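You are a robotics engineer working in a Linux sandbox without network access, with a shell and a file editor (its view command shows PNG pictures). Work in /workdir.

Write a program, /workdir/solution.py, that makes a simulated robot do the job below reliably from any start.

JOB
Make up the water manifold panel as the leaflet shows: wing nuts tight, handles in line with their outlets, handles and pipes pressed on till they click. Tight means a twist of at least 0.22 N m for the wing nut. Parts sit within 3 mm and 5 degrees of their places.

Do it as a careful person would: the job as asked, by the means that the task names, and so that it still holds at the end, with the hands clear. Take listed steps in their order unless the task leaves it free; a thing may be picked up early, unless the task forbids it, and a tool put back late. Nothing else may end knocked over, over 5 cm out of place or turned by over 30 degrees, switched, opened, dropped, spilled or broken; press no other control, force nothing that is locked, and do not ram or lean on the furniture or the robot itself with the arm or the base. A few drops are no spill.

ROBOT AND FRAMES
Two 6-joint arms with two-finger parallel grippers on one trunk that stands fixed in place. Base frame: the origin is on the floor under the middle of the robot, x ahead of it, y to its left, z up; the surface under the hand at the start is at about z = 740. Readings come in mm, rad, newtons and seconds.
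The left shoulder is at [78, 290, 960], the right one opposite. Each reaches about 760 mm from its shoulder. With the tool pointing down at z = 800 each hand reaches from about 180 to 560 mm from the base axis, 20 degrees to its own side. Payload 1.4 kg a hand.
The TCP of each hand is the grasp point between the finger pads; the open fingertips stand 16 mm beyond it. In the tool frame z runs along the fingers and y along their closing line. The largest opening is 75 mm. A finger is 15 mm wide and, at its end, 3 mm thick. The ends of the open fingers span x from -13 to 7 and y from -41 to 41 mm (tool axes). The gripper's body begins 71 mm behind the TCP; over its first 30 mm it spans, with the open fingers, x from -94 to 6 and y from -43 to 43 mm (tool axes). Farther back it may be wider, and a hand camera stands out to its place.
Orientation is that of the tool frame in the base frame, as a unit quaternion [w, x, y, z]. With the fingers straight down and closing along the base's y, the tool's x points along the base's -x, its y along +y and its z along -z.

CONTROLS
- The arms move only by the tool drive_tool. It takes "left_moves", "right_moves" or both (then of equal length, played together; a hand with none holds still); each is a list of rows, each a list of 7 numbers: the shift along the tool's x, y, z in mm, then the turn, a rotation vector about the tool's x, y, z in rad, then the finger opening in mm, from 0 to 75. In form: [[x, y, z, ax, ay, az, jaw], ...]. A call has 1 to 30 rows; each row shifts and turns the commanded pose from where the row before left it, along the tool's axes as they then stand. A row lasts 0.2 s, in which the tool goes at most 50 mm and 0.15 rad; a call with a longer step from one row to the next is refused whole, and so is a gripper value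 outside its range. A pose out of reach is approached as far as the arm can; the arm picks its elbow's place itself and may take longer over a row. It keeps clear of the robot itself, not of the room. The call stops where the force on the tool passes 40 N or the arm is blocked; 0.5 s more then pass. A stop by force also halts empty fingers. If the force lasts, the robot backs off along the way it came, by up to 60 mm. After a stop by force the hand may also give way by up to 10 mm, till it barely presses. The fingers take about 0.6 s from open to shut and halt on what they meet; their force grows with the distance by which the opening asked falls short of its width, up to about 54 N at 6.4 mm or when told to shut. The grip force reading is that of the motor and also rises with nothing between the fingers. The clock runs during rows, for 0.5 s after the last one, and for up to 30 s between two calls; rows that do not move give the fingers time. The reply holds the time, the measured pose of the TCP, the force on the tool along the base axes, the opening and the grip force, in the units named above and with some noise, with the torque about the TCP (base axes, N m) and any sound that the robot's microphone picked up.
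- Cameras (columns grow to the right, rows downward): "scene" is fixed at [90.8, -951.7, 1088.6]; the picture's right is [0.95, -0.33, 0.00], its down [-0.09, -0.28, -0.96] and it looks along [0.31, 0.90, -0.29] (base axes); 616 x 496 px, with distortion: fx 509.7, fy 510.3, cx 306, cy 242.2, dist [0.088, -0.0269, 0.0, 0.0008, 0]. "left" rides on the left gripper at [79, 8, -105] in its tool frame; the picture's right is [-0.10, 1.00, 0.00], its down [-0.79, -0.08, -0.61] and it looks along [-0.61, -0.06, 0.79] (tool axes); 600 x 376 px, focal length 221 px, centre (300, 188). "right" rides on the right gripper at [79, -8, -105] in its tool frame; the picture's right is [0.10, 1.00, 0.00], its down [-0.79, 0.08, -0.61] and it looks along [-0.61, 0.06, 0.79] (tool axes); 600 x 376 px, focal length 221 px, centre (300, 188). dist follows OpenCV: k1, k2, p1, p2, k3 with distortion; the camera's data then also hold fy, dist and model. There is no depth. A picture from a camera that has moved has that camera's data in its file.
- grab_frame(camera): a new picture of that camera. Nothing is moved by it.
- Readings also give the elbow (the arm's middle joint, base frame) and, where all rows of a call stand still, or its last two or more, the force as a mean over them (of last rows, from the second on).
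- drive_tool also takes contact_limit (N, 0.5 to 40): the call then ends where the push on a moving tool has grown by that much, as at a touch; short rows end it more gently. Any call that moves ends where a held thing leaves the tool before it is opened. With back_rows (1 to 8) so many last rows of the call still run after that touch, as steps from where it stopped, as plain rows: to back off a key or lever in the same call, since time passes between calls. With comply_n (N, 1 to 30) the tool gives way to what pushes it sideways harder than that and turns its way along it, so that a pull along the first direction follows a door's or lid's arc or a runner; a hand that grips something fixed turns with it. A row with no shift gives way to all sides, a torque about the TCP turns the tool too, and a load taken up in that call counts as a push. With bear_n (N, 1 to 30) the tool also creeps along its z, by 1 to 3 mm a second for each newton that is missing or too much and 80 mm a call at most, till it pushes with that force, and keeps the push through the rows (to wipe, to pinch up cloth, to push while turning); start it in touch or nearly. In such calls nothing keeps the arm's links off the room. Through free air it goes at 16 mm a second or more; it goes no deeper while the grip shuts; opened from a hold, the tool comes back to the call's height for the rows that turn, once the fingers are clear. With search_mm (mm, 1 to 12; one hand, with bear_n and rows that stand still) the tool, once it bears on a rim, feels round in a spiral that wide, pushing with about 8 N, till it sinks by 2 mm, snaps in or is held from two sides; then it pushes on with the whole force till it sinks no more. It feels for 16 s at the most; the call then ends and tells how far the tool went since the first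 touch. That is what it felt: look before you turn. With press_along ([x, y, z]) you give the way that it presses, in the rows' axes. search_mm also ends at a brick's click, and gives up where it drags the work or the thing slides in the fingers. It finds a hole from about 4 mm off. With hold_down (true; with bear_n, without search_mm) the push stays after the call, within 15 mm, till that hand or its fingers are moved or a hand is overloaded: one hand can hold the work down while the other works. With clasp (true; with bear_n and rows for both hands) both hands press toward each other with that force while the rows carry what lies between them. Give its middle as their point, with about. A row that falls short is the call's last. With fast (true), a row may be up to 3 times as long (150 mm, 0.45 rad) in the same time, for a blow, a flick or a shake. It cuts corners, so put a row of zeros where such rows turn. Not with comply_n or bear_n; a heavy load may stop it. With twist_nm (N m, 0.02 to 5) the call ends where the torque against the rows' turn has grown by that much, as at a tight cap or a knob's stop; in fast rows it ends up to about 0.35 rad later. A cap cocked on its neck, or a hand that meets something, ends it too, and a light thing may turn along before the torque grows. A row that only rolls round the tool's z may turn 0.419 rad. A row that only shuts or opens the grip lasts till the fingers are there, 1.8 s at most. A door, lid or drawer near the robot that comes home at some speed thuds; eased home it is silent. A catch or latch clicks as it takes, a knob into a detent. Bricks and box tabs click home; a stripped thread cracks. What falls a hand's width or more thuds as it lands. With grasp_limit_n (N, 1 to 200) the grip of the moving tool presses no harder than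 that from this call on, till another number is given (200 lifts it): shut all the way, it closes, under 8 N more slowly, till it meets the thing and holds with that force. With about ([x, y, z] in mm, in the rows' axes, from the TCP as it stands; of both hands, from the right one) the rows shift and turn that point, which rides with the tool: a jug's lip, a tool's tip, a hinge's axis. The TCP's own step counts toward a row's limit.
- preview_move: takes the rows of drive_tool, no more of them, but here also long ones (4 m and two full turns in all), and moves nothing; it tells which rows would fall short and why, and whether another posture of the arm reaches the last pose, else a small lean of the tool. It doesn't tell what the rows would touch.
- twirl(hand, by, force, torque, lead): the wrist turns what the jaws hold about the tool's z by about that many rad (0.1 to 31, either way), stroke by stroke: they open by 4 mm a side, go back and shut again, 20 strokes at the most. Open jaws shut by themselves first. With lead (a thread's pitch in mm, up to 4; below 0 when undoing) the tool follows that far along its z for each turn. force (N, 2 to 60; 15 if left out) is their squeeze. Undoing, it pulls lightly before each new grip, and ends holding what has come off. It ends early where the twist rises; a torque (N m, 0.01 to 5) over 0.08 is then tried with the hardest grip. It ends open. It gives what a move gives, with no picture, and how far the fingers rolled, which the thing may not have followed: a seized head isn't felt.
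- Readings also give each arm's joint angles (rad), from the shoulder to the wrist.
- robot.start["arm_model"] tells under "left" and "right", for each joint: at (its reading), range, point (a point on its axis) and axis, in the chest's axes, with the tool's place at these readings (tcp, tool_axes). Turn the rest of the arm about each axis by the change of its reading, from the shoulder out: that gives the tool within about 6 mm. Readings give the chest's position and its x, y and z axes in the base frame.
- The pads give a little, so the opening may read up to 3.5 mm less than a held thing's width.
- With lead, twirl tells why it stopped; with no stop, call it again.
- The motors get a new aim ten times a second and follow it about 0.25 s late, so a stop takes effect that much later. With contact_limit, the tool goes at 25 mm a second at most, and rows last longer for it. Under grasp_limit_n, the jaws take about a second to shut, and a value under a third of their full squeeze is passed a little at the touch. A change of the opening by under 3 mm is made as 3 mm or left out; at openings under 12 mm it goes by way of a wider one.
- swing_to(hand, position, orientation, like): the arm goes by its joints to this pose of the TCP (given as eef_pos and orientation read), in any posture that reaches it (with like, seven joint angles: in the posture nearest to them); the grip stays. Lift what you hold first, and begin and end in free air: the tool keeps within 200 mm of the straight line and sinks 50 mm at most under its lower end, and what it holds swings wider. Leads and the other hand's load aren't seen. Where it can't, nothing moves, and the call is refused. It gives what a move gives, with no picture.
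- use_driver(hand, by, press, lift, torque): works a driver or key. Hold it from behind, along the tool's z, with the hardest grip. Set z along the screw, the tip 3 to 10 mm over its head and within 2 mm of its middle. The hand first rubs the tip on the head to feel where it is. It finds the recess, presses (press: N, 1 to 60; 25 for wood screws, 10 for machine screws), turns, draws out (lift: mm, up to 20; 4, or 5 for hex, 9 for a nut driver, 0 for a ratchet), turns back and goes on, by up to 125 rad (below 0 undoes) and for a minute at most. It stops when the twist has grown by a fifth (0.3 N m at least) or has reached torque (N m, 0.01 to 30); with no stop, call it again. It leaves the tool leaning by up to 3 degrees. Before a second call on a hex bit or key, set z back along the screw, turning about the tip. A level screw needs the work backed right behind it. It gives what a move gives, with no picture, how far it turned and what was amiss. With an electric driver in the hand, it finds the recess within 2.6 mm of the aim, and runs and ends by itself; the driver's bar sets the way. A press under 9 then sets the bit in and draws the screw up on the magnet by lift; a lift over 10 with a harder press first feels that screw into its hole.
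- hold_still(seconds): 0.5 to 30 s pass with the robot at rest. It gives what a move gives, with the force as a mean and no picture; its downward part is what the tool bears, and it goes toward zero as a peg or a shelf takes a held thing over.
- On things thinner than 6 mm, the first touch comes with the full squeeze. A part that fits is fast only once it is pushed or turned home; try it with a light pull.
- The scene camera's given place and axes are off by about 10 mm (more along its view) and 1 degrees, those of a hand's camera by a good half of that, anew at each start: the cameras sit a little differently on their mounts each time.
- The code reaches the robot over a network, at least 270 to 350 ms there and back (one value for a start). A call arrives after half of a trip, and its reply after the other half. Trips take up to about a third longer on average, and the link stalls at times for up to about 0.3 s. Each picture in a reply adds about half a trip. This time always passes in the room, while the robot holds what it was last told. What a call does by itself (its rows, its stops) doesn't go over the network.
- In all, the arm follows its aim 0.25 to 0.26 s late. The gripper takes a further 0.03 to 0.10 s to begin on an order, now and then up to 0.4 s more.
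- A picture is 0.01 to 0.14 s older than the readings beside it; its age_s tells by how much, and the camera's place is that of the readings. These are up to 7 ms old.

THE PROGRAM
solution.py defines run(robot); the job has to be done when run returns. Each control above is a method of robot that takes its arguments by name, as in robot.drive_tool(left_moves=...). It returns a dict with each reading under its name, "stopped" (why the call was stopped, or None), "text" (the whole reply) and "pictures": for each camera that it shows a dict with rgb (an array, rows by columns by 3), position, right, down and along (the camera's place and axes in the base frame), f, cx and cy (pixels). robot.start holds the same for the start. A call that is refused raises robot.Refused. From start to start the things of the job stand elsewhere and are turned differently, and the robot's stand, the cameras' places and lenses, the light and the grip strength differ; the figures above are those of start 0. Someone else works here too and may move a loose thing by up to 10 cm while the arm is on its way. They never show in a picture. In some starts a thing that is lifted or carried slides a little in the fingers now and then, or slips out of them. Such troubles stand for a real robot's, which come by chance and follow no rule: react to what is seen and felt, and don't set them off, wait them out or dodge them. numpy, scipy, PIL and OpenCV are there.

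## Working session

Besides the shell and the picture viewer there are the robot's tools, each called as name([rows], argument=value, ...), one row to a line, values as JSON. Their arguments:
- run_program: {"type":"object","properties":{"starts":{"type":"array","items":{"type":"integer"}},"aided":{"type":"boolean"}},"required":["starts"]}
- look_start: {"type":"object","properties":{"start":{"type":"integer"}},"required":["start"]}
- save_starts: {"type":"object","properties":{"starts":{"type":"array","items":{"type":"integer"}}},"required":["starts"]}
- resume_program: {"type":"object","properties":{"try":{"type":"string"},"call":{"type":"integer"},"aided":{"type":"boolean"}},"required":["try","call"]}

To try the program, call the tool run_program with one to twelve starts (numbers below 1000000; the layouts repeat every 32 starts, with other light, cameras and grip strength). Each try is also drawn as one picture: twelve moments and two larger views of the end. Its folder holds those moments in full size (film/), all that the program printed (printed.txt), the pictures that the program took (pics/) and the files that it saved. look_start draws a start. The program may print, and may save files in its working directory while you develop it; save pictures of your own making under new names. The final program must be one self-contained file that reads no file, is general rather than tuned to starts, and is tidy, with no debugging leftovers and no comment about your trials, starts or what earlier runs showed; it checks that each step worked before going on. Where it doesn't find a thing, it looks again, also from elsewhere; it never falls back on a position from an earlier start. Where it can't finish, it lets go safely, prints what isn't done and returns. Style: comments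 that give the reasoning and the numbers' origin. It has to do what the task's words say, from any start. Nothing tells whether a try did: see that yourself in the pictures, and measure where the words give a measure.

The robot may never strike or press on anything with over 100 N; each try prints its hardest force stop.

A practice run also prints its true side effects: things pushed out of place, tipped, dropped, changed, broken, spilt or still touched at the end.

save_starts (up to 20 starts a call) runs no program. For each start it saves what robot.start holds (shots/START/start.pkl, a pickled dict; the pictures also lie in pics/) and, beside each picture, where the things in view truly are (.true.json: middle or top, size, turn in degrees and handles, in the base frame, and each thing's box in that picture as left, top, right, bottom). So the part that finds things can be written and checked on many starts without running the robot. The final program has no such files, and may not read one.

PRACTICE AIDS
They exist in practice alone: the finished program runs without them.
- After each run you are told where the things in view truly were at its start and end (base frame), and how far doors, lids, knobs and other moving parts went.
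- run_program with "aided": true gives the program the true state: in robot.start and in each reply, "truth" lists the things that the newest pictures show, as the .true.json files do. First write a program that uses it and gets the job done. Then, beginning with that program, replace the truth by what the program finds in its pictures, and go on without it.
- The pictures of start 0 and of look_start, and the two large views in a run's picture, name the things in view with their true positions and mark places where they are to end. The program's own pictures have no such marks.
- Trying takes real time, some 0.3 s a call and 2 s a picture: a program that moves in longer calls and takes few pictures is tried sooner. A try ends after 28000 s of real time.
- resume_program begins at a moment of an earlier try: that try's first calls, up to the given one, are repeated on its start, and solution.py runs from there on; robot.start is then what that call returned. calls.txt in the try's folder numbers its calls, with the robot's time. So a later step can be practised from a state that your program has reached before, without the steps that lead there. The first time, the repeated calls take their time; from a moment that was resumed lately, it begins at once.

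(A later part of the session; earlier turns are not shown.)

```bash
cd /workdir; cat src/work.py
```

```text
# ---------------------------------------------------------------- looking

class Part(Thing):
    def __init__(self, world, kind):
        super().__init__(world, kind.name, kind.shape)
        self.kind, self.seat = kind, None   # the seat is set once it is fitted
        self.width = self.home = None       # as it was last gripped, and where
        self.misses = 0                     # in how many pictures in a row it was not where I thought
        self.tight = False

    @property
    def middle(self):
        return carry(self.T, self.shape.middle[None])[0]

    def doubt(self, yaw, tilt, level, height):
        """The covariance of its pose when it may have turned about its middle and shifted."""
        A = adjoint(pose(None, self.shape.middle))
        return A @ spread(self.T[2, :3], yaw, tilt, level, height) @ A.T

    def lay(self, T, carrier, *doubt):
        self.put(T, 0, carrier)
        self.loosen(self.doubt(*doubt))
        self.misses = 0


class Lookout:
    """The robot with all that it knows about the work, and how it comes to know it."""
    SURE, LOST = 0.55, 0.36   # a thing's share of matched edges: it is surely there; it is not
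    HIGH = MAT_Z + 125        # the fingers keep above this till all tall things are found

    def __init__(self, robot):
        self.robot, self.world = robot, World()
        self.arms = left, right = [Arm(self.world, robot, hand) for hand in ('left', 'right')]
        left.other, right.other = right, left
        for arm in self.arms:   # its own fingers tell how each camera sits
            view = View(arm, robot.start['pictures'][arm.hand])
            arm.set(view.q)
            self.world.fit(view, [arm.fingers], 3, 32)
        self.panel, self.tray = Thing(self.world, 'panel', panel_shape()), Thing(self.world, 'tray', tray_shape())
        self.leaflet = Ghost(leaflet_shape(), pose(None, [190, 0, BENCH_Z - MAT_Z]), self.tray)   # till seen: right behind it

        def several(kind, count):
            return [Part(self.world, kind) for _ in range(count)]

        self.manifolds = {colour: several(manifold_kind(colour), 1) for colour in (RED, BLUE)}
        self.pipes = {colour: several(pipe_kind(colour), 3) for colour in (RED, BLUE)}
        self.handles = {colour: several(handle_kind(colour), 3) for colour in (RED, BLUE)}
        self.bars, self.nuts = several(bar_kind(), 2), several(nut_kind(), 2)
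        self.parts = [m for m in self.world.members if isinstance(m, Part)]

    def standing(self, but=()):
        """All that has been found and is not in a hand."""
        return [t for t in self.world.things() if not isinstance(t.carrier, Arm) and t not in but]

    def loose(self):
        return [part for part in self.parts if part.seat is None and part.local is not None]

    def relief(self, posts=(), but=(), more=()):
        return Relief(self.standing(but) + [self.leaflet] * (self.tray.local is not None) + list(more), posts)

    def nearest(self, point):
        return min(self.arms, key=lambda arm: np.linalg.norm(point - arm.chain.point[0]))

    def look(self, arm, watch=None, doubt=(0.08, 0.05, 2.5, 1)):
        """Takes a picture and fits all that is known to it; the watched part is allowed to have moved."""
        world, view = self.world, arm.picture()
        things = self.standing() + [arm.fingers] + [arm.held] * (arm.held is not None)
        ground = [self.panel, self.tray] + [part for part in self.parts if part.seat is not None]
        before, fits = world.save(), []
        # Where the picture and the model disagree, the arm's play has flipped or the panel was shoved.
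        for play, shove in ((0, 0), (4, 0), (1, 5)):
            world.restore(before)
            arm.loosen(play)
            self.panel.loosen(spread(Z, shove / 200, 0, shove, 0))
            view.report = world.fit(view, things)
            share = view.share(*ground)
            fits.append((self.SURE if share is None else share - 0.05 * len(fits), view.report, world.save()))
            if fits[-1][0] >= self.SURE:
                break
        share, view.report, after = max(fits, key=lambda fit: fit[0])
        world.restore(after if share > self.LOST else before)
        if arm.held is not None:   # it may have slid along the pads or turned between them
            A = adjoint(inv(arm.held.local) @ pose(None, [0, 0, 8]))
            self._refit(view, arm.held, A @ np.diag(np.array([0.04, 0.2, 0.06, 3.5, 0.4, 3.5]) ** 2) @ A.T)
        if watch is not None:
            self._refit(view, watch, watch.doubt(*doubt))
        for part in self.parts:
            share = view.share(part)
            if share is not None:
                part.misses = 0 if share > self.SURE else part.misses + (share < self.LOST)
        world.even_out(view)
        view.anchor(self.panel if self.tray.local is None else self.tray)
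        return view

    def _refit(self, view, part, cov):
        """Fits a part again with more freedom, and keeps that if it is clearly better."""
        first, saved = view.share(part), self.world.save()
        if first is not None and first < 0.88:
            part.loosen(cov)
            report = self.world.fit(view, [part], 3)
            if part in report and report[part][0] > first + 0.06 and report[part][1] > 0.7 * view.report[part][1]:
                view.report.update(report)
            else:
                self.world.restore(saved)

    def viewpoint(self, arm, target, relief, distance, low, unlike=()):
        """A near pose from which the hand's camera sees the point freely and from a new side."""
        count = 3000
        azimuth, lean, roll, u, v, far = DICE.uniform([-np.pi, 0, -np.pi, -0.3, -0.5, distance[0]],
                                                      [np.pi, 0.75, np.pi, 0.3, -0.25, distance[1]], (count, 6)).T
        R = tool(azimuth, lean, roll)
        seen = carry(arm.lens, unit(np.c_[u, v, np.ones(count)]) * far[:, None])
        T = poses(R, target - np.einsum('nij,nj->ni', R, seen))
        T = T[T[:, 2, 3] > low + 16]
        T = T[arm.reaches(T, relief) > 0.1]
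        eyes = (T @ arm.lens)[:, :3, 3]
        sights = unit(eyes - target)
        cost = np.linalg.norm((arm.chain.ik(T)[0] - arm.q) * [1, 1, 1, 0.5, 0.5, 0.3], axis=1) + 6 * (0.75 - sights[:, 2]).clip(0)
        for sight in unlike:
            cost += 6 * (0.65 - np.linalg.norm(sights - sight, axis=1)).clip(0)
        best = np.argsort(cost)[:300]
        opening, held = max(arm.opening, arm.jaw), arm.held_points()
        best = best[(relief.slack(moved(T[best], -10 * UP), opening, held) > 1.9) & ~relief.hides(eyes[best], target)]
        return T[best[0]] if len(best) else None

    def park(self, arm):
        if abs(arm.q - arm.rest).max() > 0.2:
            arm.go(arm.true(arm.rest), self.relief(), 0)

    def visit(self, arm, target, distance, low, unlike=()):
        """Takes the camera to where it sees the point, from farther off if need be; tells whether it could."""
        self.park(arm.other)
        relief = self.relief(arm.other.column)
        for more in (0, 70, 160):
            T = self.viewpoint(arm, target, relief, np.add(distance, more), low, [unit(v.camera[:3, 3] - target) for v in unlike])
            if T is not None and arm.way_to(arm.reading(T), relief) is not None:
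                arm.go(T, relief)
                return True
        return False

    def inspect(self, target, above, count=2, **how):
        """Looks closely at a point from so many sides, with the fingers at least so far above it."""
        arm, views = self.nearest(target), []
        for _ in range(count):
            if self.visit(arm, target, (165, 200), target[2] + above, views):
                views.append(self.look(arm, **how))
        return views

    def find_panel(self, arm, fresh):
        """Finds the panel by its two strips and looks at it till the arm's errors are known."""
        self.park(arm.other)
        good = []
        for turn in range(12):
            if self.panel.local is None or fresh or turn > 5 and not good:
                # From 330 mm out the camera sees the bench up to the leaflet; the arm pans till the strips show.
                azimuth = -arm.side * (0.65, 1.0, 0.3, 1.3, 0)[turn % 5]
                p = arm.chain.point[0] + spin(UP, azimuth) @ [330, 0, 0]
                arm.go(pose(tool(azimuth, 0.05), [p[0], p[1], MAT_Z + 240]), self.relief(arm.other.column))
            elif not self.visit(arm, self.panel.T[:3, 3], (260, 330), self.HIGH, good[-3:]):
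                continue
            view, saved = arm.picture(), self.world.save()
            strips = find_strips(view)
            if strips and fresh:
                hot, cold = strips
                self.panel.put(pose(spin(UP, np.arctan2(*(hot - cold)[1::-1])), (hot + cold) / 2 - 4 * UP), spread(Z, 0.2, 0.001, 40, 0.1))
            if strips and len(good) < 2:
                pin(self.world, view, self.panel, [[108.2, 0, 4], [-108.2, 0, 4]], strips, 4)
            if strips or good:
                view.report = self.world.fit(view, [self.panel, arm.fingers], 3)
            if (view.share(self.panel) or 0) > 0.5:
                fresh = False
                view.anchor(self.panel)
                self.world.even_out(view)
                good.append(view)
                if len(good) == 4:
                    return
            else:
                self.world.restore(saved)
        raise Trouble('the %s camera does not find the panel' % arm.hand)

    def find_tray(self, arm):
        """The panel lies about in the tray's middle; the mat's rim tells where exactly."""
        T = moved(self.panel.T, (MAT_Z - BOARD_Z) * UP)
        for turn in range(6):
            guess = pose(self.panel.T[:3, :3] @ spin(Z, np.pi * (self.panel.T[0, 0] < 0)), T[:3, 3])
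            if self.visit(arm, carry(guess, np.array([[-40 + 15 * turn, arm.side * 230, 0]]))[0], (290, 350), self.HIGH):
                view, saved = arm.picture(), self.world.save()
                self.world.fit(view, [self.panel, arm.fingers])
                self.tray.put(guess, spread(Z, 0.06, 0.001, 15 + 10 * turn, 0.3))
                view.report = self.world.fit(view, [self.tray, self.panel], 4, 50)
                if (view.share(self.tray) or 0) > 0.55:
                    return
                self.world.restore(saved)
        raise Trouble('I do not find the tray')

    def find_leaflet(self, views):
        """The leaflet's foot is where the bench's wood ends behind the tray."""
        grid = np.mgrid[190:300:3, -150:151:10, 0:1][..., 0].transpose(1, 2, 0) + (BENCH_Z - MAT_Z) * UP
        wood = clues(views, self.standing(), WOOD, carry(self.tray.T, grid)).mean(1)
        self.leaflet.local[0, 3] = grid[np.argmax(wood <= 0.5 * wood.max()), 0, 0] - 3

    def recognise(self, part, views, point, reach):
        """How well the pictures show such a part near the point, its pose there, and whether it leans."""
        search = Search(views, part.kind, point, reach, self.standing([part]))
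        if not search.patches:
            return 0, None, False
        T, leans = search.lying(Relief(self.standing([part])))
        return search.share(T) * (0.93 if leans else 1), T, leans

    def accept(self, part, share, T, leans):
        if share > part.kind.least:
            part.lay(T, self.tray, 0.05, 0.1 if leans else 0.015, 1.5, 1.5 if leans else 0.4)
            part.misses = 2 * (leans or share < part.kind.least + 0.08)   # then it wants a closer look
        return share > part.kind.least

    def hunches(self, kind, views, count):
        """The places that most likely hold an unknown part of this kind."""
        places = np.mgrid[-230:250:4, -520:521:4, 0:1][..., 0].transpose(1, 2, 0)
        grid = carry(self.tray.T, places)
        grid[..., 2] = Relief(self.standing()).top(grid) + min(kind.shape.radius / 3, 20 if kind.mass else 8)
        density = clues(views, self.standing(), kind.pattern.own, grid)
        density[(places[..., 0] > self.leaflet.local[0, 3] - 10) & (abs(places[..., 1]) < 260)] = 0
        density[(abs(places[..., :2]) > [165, 400]).any(2)] *= 0.6   # the room beyond the bench shows there too
        density = cv2.GaussianBlur(density, (0, 0), kind.shape.radius / 11)
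        peaks = (density == cv2.dilate(density, np.ones((int(kind.shape.radius / 4) * 2 + 1,) * 2))) & (density > 0.03)
        return grid[peaks][np.argsort(-density[peaks])[:count]]

    def pick_out(self, parts, views):
        """Finds in these pictures those of the parts that are still missing."""
        self.find_pipes(views)
        for kind in dict.fromkeys(part.kind for part in parts if part.local is None):
            missing, found = [part for part in parts if part.kind is kind and part.local is None], []
            for point in self.hunches(kind, views, 2 * len(missing) + 3):
                found.append(self.recognise(missing[0], views, point, 8 + kind.shape.radius / 3))
                if sum(share > kind.least + 0.1 for share, _, _ in found) == len(missing):
                    break
            for share, T, leans in sorted(found, key=lambda find: -find[0]):
                taken = [part.middle for part in self.parts if part.local is not None]
                if missing and share and all(np.linalg.norm(carry(T, kind.shape.middle[None]) - p) > 14 for p in taken):
                    if self.accept(missing[0], share, T, leans):
                        missing.pop(0)

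    def find_pipes(self, views):
        """Which colour of pipe stands in each of the tray's blocks, if any."""
        for x, y in [(x, side * y) for x, y in RACK for side in (1, -1)]:
            T = self.tray.T @ pose(None, [x, y, 0])
            axis = carry(T, np.outer(np.arange(26, 80, 4), UP))
            shares = {colour: clues(views, [self.panel, self.tray], colour, axis).mean() for colour in self.pipes}
            colour = max(shares, key=shares.get)
            missing = [pipe for pipe in self.pipes[colour] if pipe.local is None]
            if missing and shares[colour] > 0.4 and all(np.linalg.norm(part.middle - axis[5]) > 20 for part in self.loose()):
                missing[0].lay(T, self.tray, 0.01, 0.015, 1, 0.3)

    def stations(self, arm):
        """Points that together show one arm's half of the tray and of the bench round it."""
        places = (150, 60), (30, 240), (90, 370), (-110, 360), (-130, 220), (-150, 70)
        return carry(self.tray.T, np.array([(x, arm.side * y, 0) for x, y in places]))

    def survey(self):
        """Calibrates each arm on the panel and looks over its half of the tray."""
        views = []
        for arm in self.arms:
            arm.jaw = 0.0   # shut fingers hide least
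            self.find_panel(arm, self.panel.local is None)
            if self.tray.local is None:
                self.find_tray(arm)
            own = []
            for point in self.stations(arm):
                if self.visit(arm, point, (235, 280), self.HIGH, own[-1:]):
                    own.append(self.look(arm))
            views += own
        self.find_leaflet(views)
        self.pick_out(self.parts, views)

    def confirm(self, part, point):
        """Looks closely for the part at a point; it stays an obstacle there while the hand is near."""
        views = self.inspect(point, 30 + part.shape.radius / 2)
        part.local = None
        self.find_pipes(views)
        if part.local is None:
            self.accept(part, *self.recognise(part, views, point, 8 + part.shape.radius / 4))
        part.misses = 0
        return views

    def locate(self, part):
        """Finds a part anew: where I last had it, then round that place, then all over the bench."""
        last, views = self.panel.T[:3, 3], []
        if part.local is not None:
            last, views = part.middle, self.confirm(part, part.middle)
        ring = list(np.append(last[:2], MAT_Z) + spin(UP, np.arange(4) * np.pi / 2) @ [70, 0, 0]) * bool(views)
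        corners = carry(self.tray.T, np.array([(x, y, 0) for x in (-150, 0, 150) for y in (-400, -170, 170, 400)]))
        rest = sorted([*corners, *self.stations(self.arms[0]), *self.stations(self.arms[1])], key=lambda p: np.linalg.norm(p - last))
        for point in ring + rest:
            if part.local is None and views:
                self.pick_out([part], views[-4:])
                if part.local is not None:
                    views += self.confirm(part, part.middle)
            if part.local is not None:
                return
            arm = self.nearest(point)
            if self.visit(arm, point, (210, 260), self.HIGH - 20, views[-1:]):
                views.append(self.look(arm))
        raise Trouble('I do not find a %s' % part.name)

    def review(self, wanted):
        """Finds the wanted part if it is missing, and every loose one that is not where I thought."""
        for part in [part for part in self.loose() if part.misses >= 2 and part is not wanted]:
            with suppress(Trouble):   # it is sought again when its turn comes
                self.locate(part)
        if wanted.local is None or wanted.misses >= 2:
            self.locate(wanted)
```

```bash
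cd /workdir; cat src/hands.py src/job.py
```

```text
# ---------------------------------------------------------------- handling

class Hands(Lookout):
    """Takes parts up, turns them by setting them down, and offers them to their seats."""

    def spots(self, part):
        """Free places on the mat to set a part down: one handy for each arm, and one that both reach."""
        relief = self.relief(but=[part])
        level = (abs(relief.height - self.tray.T[2, 3]) < 3).astype('u1')
        p = carry(self.tray.T, np.mgrid[-150:151:10, -380:381:10, 0:1].reshape(3, -1).T)
        free = cv2.distanceTransform(level, cv2.DIST_L2, 3).ravel()[relief.cells(p)] - part.shape.radius
        far = np.array([np.linalg.norm((p - arm.chain.point[0])[:, :2], axis=1) for arm in self.arms])
        spots = []
        for awkward in (*abs(far - 360), far.max(0) - 400):   # 360 mm out, the hand can lean every way
            cost = awkward / 100 + 20 / free.clip(0.01)
            if free.max() > 3 and all(np.linalg.norm(p[cost.argmin()] - spot) > 40 for spot in spots):
                spots.append(p[cost.argmin()])
        return spots

    def route(self, part, goals, rise, extra=0):
        """Plans the part's way to one of these poses, from which the hand must be able to rise so far."""
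        def goal_costs(arm, relief, T, opening):
            return pose_costs(arm, relief, T, opening, rise) + np.reshape(extra, (-1, 1, 1))

        options = {arm: picks(arm, self.relief(arm.other.parked), part) for arm in self.arms}
        reliefs = {arm: self.relief(arm.other.parked, [part]) for arm in self.arms}
        route = Route(part, options, reliefs, goals, goal_costs, self.spots(part))
        if route.cost >= NEVER:
            part.misses = 2
            raise Trouble('I find no way to grip the %s and put it in place' % part.name)
        return route

    def roomy(self, T, width):
        """The opening that keeps the fingers best clear of a part and of its neighbours."""
        relief, openings = self.relief(), np.minimum(width + np.arange(6, 25, 2), 75)
        slack = relief.slack(np.repeat([backed(T, way) for way in (0, 7, 14, 25)], len(openings), 0), np.tile(openings, 4))
        return openings[(slack.reshape(4, -1).min(0).clip(None, 2) - abs(openings - width - 16) / 100).argmax()]

    def expect(self, part, view):
        share = view.share(part)
        if share is not None and share < self.LOST:
            part.misses = 2
            raise Trouble('the %s is not where I thought' % part.name)

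    def take(self, route):
        part, arm, planned = route.part, route.arm, route.part.T
        width = part.kind.width[route.way]
        self.park(arm.other)
        arm.jaw = self.roomy(part.T @ route.pick, width)
        arm.go(backed(part.T @ route.pick, 35), self.relief(arm.other.column))
        part.loosen(part.doubt(0.02, 0.01, 0.7, 0.3))
        for back, shake in (17, 3), (0, 2):
            self.expect(part, self.look(arm, part))
            if np.dot(apart(part.T, planned), (1, part.shape.radius)) > 8:
                raise Trouble('the %s lies otherwise than I planned for' % part.name)
            arm.settle(backed(part.T @ route.pick, back), shake)
        # The jaws centre the part and square it to their pads; the rest of its pose stays as it was.
        off = inv(arm.T) @ part.T @ route.grip
        step = np.r_[rotvec(off[:3, :3]), off[:3, 3]] * [0, 1, 0, 1, 0, 1]
        arm.grip(0)
        if not -4 < arm.opening - width < 2:   # the pads give by up to 3.5 mm
            part.misses = 2
            raise Trouble('the grip on the %s reads %.1f mm' % (part.name, arm.opening))
        A = adjoint(route.hold)
        part.put(arm.T @ nudge(step) @ inv(route.hold), A @ np.diag(np.array([0.025, 0.025, 0.04, 0.7, 0.4, 0.7]) ** 2) @ A.T, arm)
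        part.width, part.home = width, inv(self.tray.T) @ part.T
        arm.held, arm.load = part, part.kind.mass
        arm.line(moved(arm.T, 34 * UP), 8, 2)   # the pipes stand 20 mm deep in their blocks
        self.expect(part, self.look(arm))

    def over(self, arm, place, height):
        """The tool's pose that has the held part so high over a place."""
        T = moved(place @ inv(arm.held.local), height * UP)
        if arm.room(T) < -0.03:
            raise Trouble('the %s has turned in the fingers too far to be put in place' % arm.held.name)
        return T

    def let_go(self, arm, place, carrier, *doubt):
        """Opens, backs off and looks how the part has come to lie; it should be about at that place."""
        part = arm.held
        arm.relax()
        part.lay(place, carrier, *doubt)
        arm.held, arm.load = None, 0
        arm.grip(self.roomy(arm.T, part.width))
        arm.loosen(1)
        arm.line(backed(arm.T, 35), 9, 3)
        self.expect(part, self.look(arm, part))

    def set_down(self, arm, target, settled):
        """Puts the held part down; both poses are in the tray's axes."""
        arm.go(self.over(arm, self.tray.T @ target, 22), self.relief(arm.other.column))
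        self.expect(arm.held, self.look(arm))
        arm.settle(self.over(arm, self.tray.T @ target, 0), 1.7, free=False)
        self.let_go(arm, self.tray.T @ settled, self.tray, 0.1, 0.02, 2.5, 0.5)

    def bring(self, part, seats, rise):
        """Gets the part into a hand that can put it on one of these seats; returns that arm and seat."""
        for _ in range(6):
            self.review(part)
            route = self.route(part, self.panel.T @ np.array(seats), rise)
            stop = inv(self.tray.T) @ [route.target, route.settled]
            self.take(route)
            if route.goal is not None:
                return route.arm, seats[route.goal]
            self.set_down(route.arm, *stop)
        raise Trouble('the %s does not stay as I set it down' % part.name)

    def miss(self, part, seat):
        """How far a part is from its seat: its shift in the panel's axes, its tilt and its turn in degrees."""
        off = inv(self.panel.T @ seat) @ part.T
        turn = np.degrees([np.arccos(min(off[2, 2], 1)), np.arctan2(off[1, 0], off[0, 0])])
        return seat[:3, :3] @ off[:3, 3], *turn

    def offer(self, arm, seat, mouth):
        """Holds the part in line with its seat, 5 mm over the height at which they would first touch."""
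        arm.go(self.over(arm, self.panel.T @ seat, mouth + 24), self.relief(arm.other.column))
        self.expect(arm.held, self.look(arm))
        for height, shake in (11, 3), (5, 2.5), (5, 2):
            arm.settle(self.over(arm, self.panel.T @ seat, mouth + height), shake)
            self.expect(arm.held, self.look(arm))
            shift, tilt, _ = self.miss(arm.held, seat)
            if height == 5 and np.linalg.norm(shift[:2]) < 1.5 and tilt < 2:
                break

    def enter(self, arm, seat, mouth, depth):
        """Lowers the part with a light tremor till it has sunk so deep past the mouth.

        Where it stays on the rim it is lifted, looked at, and tried a little to another side."""
        for peck in range(9):
            aside = spin(UP, 2.4 * peck) @ X * 0.45 * np.sqrt(max(peck - 1, 0) * 2)
            for beyond in (2, 6):   # the second leans on it with about 8 N
                arm.settle(moved(self.over(arm, self.panel.T @ seat, mouth - depth - beyond), aside), 1.6, free=False)
                if self.miss(arm.held, seat)[0][2] < mouth - depth + 0.5:
                    return
            arm.settle(self.over(arm, self.panel.T @ seat, mouth + 6), 1.6)
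            arm.loosen(1)
            self.expect(arm.held, self.look(arm))
        raise Trouble('the %s does not go onto its seat' % arm.held.name)

    def recover(self):
        """Gets the hands clear and empty after a step has gone wrong."""
        for arm in self.arms:
            part = arm.held
            if part is not None and arm.opening < 0.6 * part.width - 2:
                arm.held, arm.load = None, 0
                part.lay(moved(part.T, (self.relief().top(part.middle) + 8 - part.middle[2]) * UP), self.tray, 0.1, 0.1, 2, 2)
                part.misses = 2
            arm.relax()
            arm.loosen(2)
            if arm.held is None and arm.jaw == 0:
                arm.grip(arm.opening + 12)
            if self.relief().slack(arm.T[None], arm.opening, arm.held_points())[0] < 4:
                arm.line(backed(arm.T, 35) if arm.held is None else moved(arm.T, 35 * UP), 8, 3)
            if arm.held is not None:
                self.put_back(arm)

    def put_back(self, arm):
        """Returns the held part to where it was taken from, feeling for the touch."""
        part = arm.held
        home = self.tray.T @ part.home
        T = home @ inv(part.local)
        arm.go(moved(T, 32 * UP), self.relief(arm.other.column))
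        arm.settle(moved(T, 24 * UP))
        arm.line(moved(T, -3 * UP), 3, contact_limit=7)
        with suppress(Trouble):
            self.let_go(arm, home, self.tray, 0.1, 0.05, 2.5, 1)
        part.misses = 2


# ---------------------------------------------------------------- the job

def seat_at(x, y, z):
    return pose(None, [x, y, z])


class Job(Hands):
    """The leaflet's steps. A part counts as fitted, and gets its seat, only once a picture shows it there."""
    SIDE = {RED: 1, BLUE: -1}   # each manifold's outlets rest on the strip of its colour
    THREAD_Z = 58               # a nut slips this low over the stud's plain tip, by the pictures

    def attempt(self, step, *args):
        for turn in range(7):
            try:
                if turn:
                    self.recover()
                return step(*args)
            except (Trouble, self.robot.Refused) as trouble:
                print('Trying again:', trouble)
        raise Trouble('I give up after seven tries')

    def free(self, seats):
        taken = [part.seat[:3, 3] for part in self.parts if part.seat is not None]
        return [seat for seat in seats if all(np.linalg.norm(seat[:3, 3] - p) > 3 for p in taken)]

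    def check(self, part, seat, shift, height, tilt, turn):
        """Demands that the part lies within these limits of its seat; a doubt is settled from two more sides."""
        for last in False, True:
            off, *angles = self.miss(part, seat)
            if np.linalg.norm(off[:2]) < shift and abs(off[2]) < height and (np.abs(angles) < (tilt, turn)).all() and not part.misses:
                part.seat = seat
                return
            if not last:
                part.loosen(part.doubt(0.03, 0.03, 1, 1))
                self.inspect(part.middle, 30 + part.shape.radius / 2, watch=part)
        raise Trouble('the %s is not right on its seat' % part.name)

    def clear_way(self):
        """Moves small parts aside that lie on the panel, or that no hand could reach once it is built up."""
        built = [Ghost(self.manifolds[colour][0].shape, seat_at(side * SEAT_X, 0, SEAT_Z), self.panel) for colour, side in self.SIDE.items()]
        built += [Ghost(self.nuts[0].shape, seat_at(0, y, self.THREAD_Z), self.panel) for y in (STUD_Y, -STUD_Y)]
        manifolds = self.manifolds[RED] + self.manifolds[BLUE]
        for part in self.loose():
            outside = (abs(carry(inv(self.panel.T), part.middle[None])[0, :2]) - [130, 135]).max()
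            if part in manifolds or outside > 80:
                continue
            self.review(part)
            now, later = (min(cost for arm in self.arms for cost, _ in picks(arm, self.relief(arm.other.parked, *change), part))
                          for change in ((), (manifolds, built)))
            if now < NEVER and (outside < 0 or later > now + 3):
                places = resting_places(part.kind, self.spots(part))
                route = self.route(part, moved(places, 0.5 * UP), 30, 3 * (places[:, 2, 2] < 0.9))
                stop = inv(self.tray.T) @ [route.target, route.settled]
                self.take(route)
                self.set_down(route.arm, *stop)

    def fit_manifold(self, part, side):
        # 8 mm over its seat the round body is still 2 mm clear of the saddles' posts.
        arm, seat = self.bring(part, [seat_at(side * SEAT_X, 0, SEAT_Z)], 40)
        self.offer(arm, seat, 8)
        self.enter(arm, seat, 8, 7.3)
        self.let_go(arm, self.panel.T @ seat, self.panel, 0.01, 0.015, 1, 1)
        self.check(part, seat, 2.3, 1.2, 1.8, 2)

    def fit_bar(self, part):
        mouth = STUD_TOP - BAR_Z
        arm, seat = self.bring(part, self.free([seat_at(0, y, BAR_Z) for y in (STUD_Y, -STUD_Y)]), mouth + 24)
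        self.offer(arm, seat, mouth)
        self.enter(arm, seat, mouth, 5)
        # Its hole has 1 mm of play. It keeps inward till it is below the fence's top, 7.5 mm
        # up, then outward to pass the manifolds' collars, which stand 3.9 mm above the seat.
        for height, outward in (4.5, -1.5), (-1.5, 2.5):
            place = self.panel.T @ moved(seat, outward * np.sign(seat[1, 3]) * Y)
            arm.settle(self.over(arm, place, height), 1.3, free=False)
        self.let_go(arm, self.panel.T @ seat, self.panel, 0.02, 0.04, 0.7, 1.2)
        self.check(part, seat, 2, 1.3, 2.3, 4)

    def start_nut(self, part):
        mouth = STUD_TOP - self.THREAD_Z
        studs = self.free([seat_at(0, y, self.THREAD_Z) for y in (STUD_Y, -STUD_Y)])
        arm, seat = self.bring(part, [stud @ pose(spin(Z, a)) for stud in studs for a in np.radians(range(0, 180, 15))], mouth + 24)
        self.offer(arm, seat, mouth)
        self.enter(arm, seat, mouth, 4.5)
        arm.relax()
        self.expect(part, self.look(arm))
        shift, tilt, _ = self.miss(part, seat)
        if np.linalg.norm(shift[:2]) > 2.2 or shift[2] > mouth - 3 or tilt > 12:   # let go now, it would fall off
            raise Trouble('the wing nut is not over its stud')
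        self.let_go(arm, self.panel.T @ seat, self.panel, 0.15, 0.03, 0.5, 1.2)
        self.check(part, seat, 2, 4, 10, 180)

    def on_stud(self, nut, turn=0):
        """The nut's pose, set true on its stud and turned clockwise so far along the thread of 1 mm pitch."""
        L = inv(self.panel.T) @ nut.T
        return self.panel.T @ pose(spin(Z, np.arctan2(L[1, 0], L[0, 0]) - turn), [*nut.seat[:2, 3], L[2, 3] - turn / 2 / np.pi])

    def plan_stroke(self, nut):
        """The arm, the grip and the turns of the longest stroke about the stud, leaning if it is far."""
        turns, kind, plans = np.arange(25) * 0.135, nut.kind, []
        T = np.array([self.on_stud(nut, turn) for turn in turns])[:, None, None] @ kind.grips
        for arm in self.arms:
            costs = pose_costs(arm, self.relief(arm.other.parked, [nut]), T, self.NUT_CLEAR, 20).reshape(len(turns), -1)
            able = np.cumprod(costs < NEVER, 0)
            count = able.sum(0)
            worth = turns[1] * count - 0.3 * (costs * able).sum(0) / count.clip(1) - 0.1 * np.repeat(kind.depth - 8, len(kind.same))
            # Only the hold across the wings' tips is sure to carry the full twist.
            worth += 0.5 * np.repeat(kind.width > 30, len(kind.same)) - 0.3 * (arm is not self.nearest(nut.middle)) - NEVER * (count < 4)
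            k = worth.argmax()
            plans.append((worth[k], arm, k // len(kind.same), kind.grips.reshape(-1, 4, 4)[k], turns[1:count[k]]))
        worth, *plan = max(plans, key=lambda plan: plan[0])
        if worth < -NEVER / 2:
            raise Trouble('no hand can turn the wing nut')
        return plan

    NUT_CLEAR = 50   # the opening that leaves 6 mm beside the wings' tips
    TWIST = 0.3      # N m: the job wants 0.22, and the stop comes some 0.07 later

    def stroke(self, nut):
        """Turns the nut by one stroke; returns how far, and whether the twist ended it."""
        arm, way, grip, turns = self.plan_stroke(nut)
        self.park(arm.other)
        arm.jaw = self.NUT_CLEAR
        arm.go(backed(self.on_stud(nut) @ grip, 20), self.relief(arm.other.column))
        self.expect(nut, self.look(arm, nut, (0.3, 0.02, 0.5, 1)))
        arm.settle(self.on_stud(nut) @ grip, 2.5)
        arm.grip(0)
        if not -4 < arm.opening - nut.kind.width[way] < 2:
            raise Trouble('the grip on the wing nut reads %.1f mm' % arm.opening)
        start, hold = arm.T, inv(self.on_stud(nut)) @ arm.T
        stopped = arm.follow([self.on_stud(nut, turn) @ hold for turn in turns], twist_nm=self.TWIST)
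        turned = (0.5 - rotvec(arm.T[:3, :3] @ start[:3, :3].T)[2]) % (2 * np.pi) - 0.5
        nut.lay(self.on_stud(nut, turned), self.panel, 0.1, 0.01, 0.3, 0.4)
        self.panel.loosen(spread(Z, 0.004, 0, 0.7, 0))
        arm.relax()
        arm.grip(self.NUT_CLEAR)
        arm.loosen(1)
        arm.line(backed(arm.T, 28), 9)
        return turned, 'torque' in str(stopped)

    def tighten(self, nut):
        """It is tight when it lies on the bar and the twist has ended two strokes in a row, the second at once."""
        was_stopped = False
        for _ in range(45):
            turned, stopped = self.stroke(nut)
            if stopped and was_stopped and turned < 0.9 and (inv(self.panel.T) @ nut.T)[2, 3] < BAR_Z + 12 + 2:
                nut.tight = True
                return
            was_stopped = stopped
        raise Trouble('the wing nut does not get tight')

    def press_on(self, part, seats, mouth):
        """Fits a handle or a pipe: presses it straight down in steps of about 7 N till it clicks."""
        arm, seat = self.bring(part, self.free(seats), mouth + 24)
        self.offer(arm, seat, mouth)
        arm.sounds = ''
        self.enter(arm, seat, mouth, 4)
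        for _ in range(16):
            room = 35 - arm.push   # at 40 N the robot would back off and pull the part out again
            if 'snap' in arm.sounds or room < 2 or arm.drive([moved(arm.aim, -min(room / arm.STIFF, 5) * UP)], 3):
                break
        self.panel.loosen(spread(Z, 0.004, 0, 0.7, 0))
        self.let_go(arm, self.panel.T @ seat, self.panel, 0.04, 0.015, 0.5, 1.2)
        if 'snap' not in arm.sounds:
            raise Trouble('the %s has not clicked' % part.name)
        self.check(part, seat, 2, 2.2, 4, 3.5 if part.shape.radius < 30 else 180)

    def steps(self):
        """The steps that are still to be done, in the leaflet's order."""
        def unfitted(parts):
            return [part for part in parts if part.seat is None]

        far_first = sorted(self.SIDE.items(), key=lambda item: -item[1] * self.panel.T[0, 0])   # so as not to reach over
        for colour, side in far_first:
            for manifold in unfitted(self.manifolds[colour]):
                yield self.clear_way,
                yield self.fit_manifold, manifold, side
        for bar in unfitted(self.bars):
            yield self.fit_bar, bar
        for nut in self.nuts:
            if nut.seat is None:
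                yield self.start_nut, nut
            if not nut.tight:
                yield self.tighten, nut
        for parts, x, z, mouth in ((self.handles, STEM_X, STEM_FOOT, STEM_TOP - STEM_FOOT),
                                   (self.pipes, SOCKET_X, SOCKET_TOP - SOCKET_DEPTH, SOCKET_DEPTH)):
            for colour, side in far_first:
                for part in unfitted(parts[colour]):
                    yield self.press_on, part, [seat_at(side * (SEAT_X + x), y, SEAT_Z + z) for y in BRANCHES], mouth

    def build(self):
        self.attempt(self.survey)
        for step in self.steps():
            self.attempt(*step)

    def finish(self):
        self.recover()
        for arm in self.arms:
            self.park(arm)


def run(robot):
    job = Job(robot)
    for step in job.build, lambda: job.attempt(job.finish):
        try:
            step()
        except Trouble as trouble:
            print(trouble)
    undone = [part.name + ' not fitted' for part in job.parts if part.seat is None]
    undone += ['wing nut not tight' for nut in job.nuts if not nut.tight]
    print('Not done: ' + ', '.join(undone) if undone else 'The panel is made up.')
```

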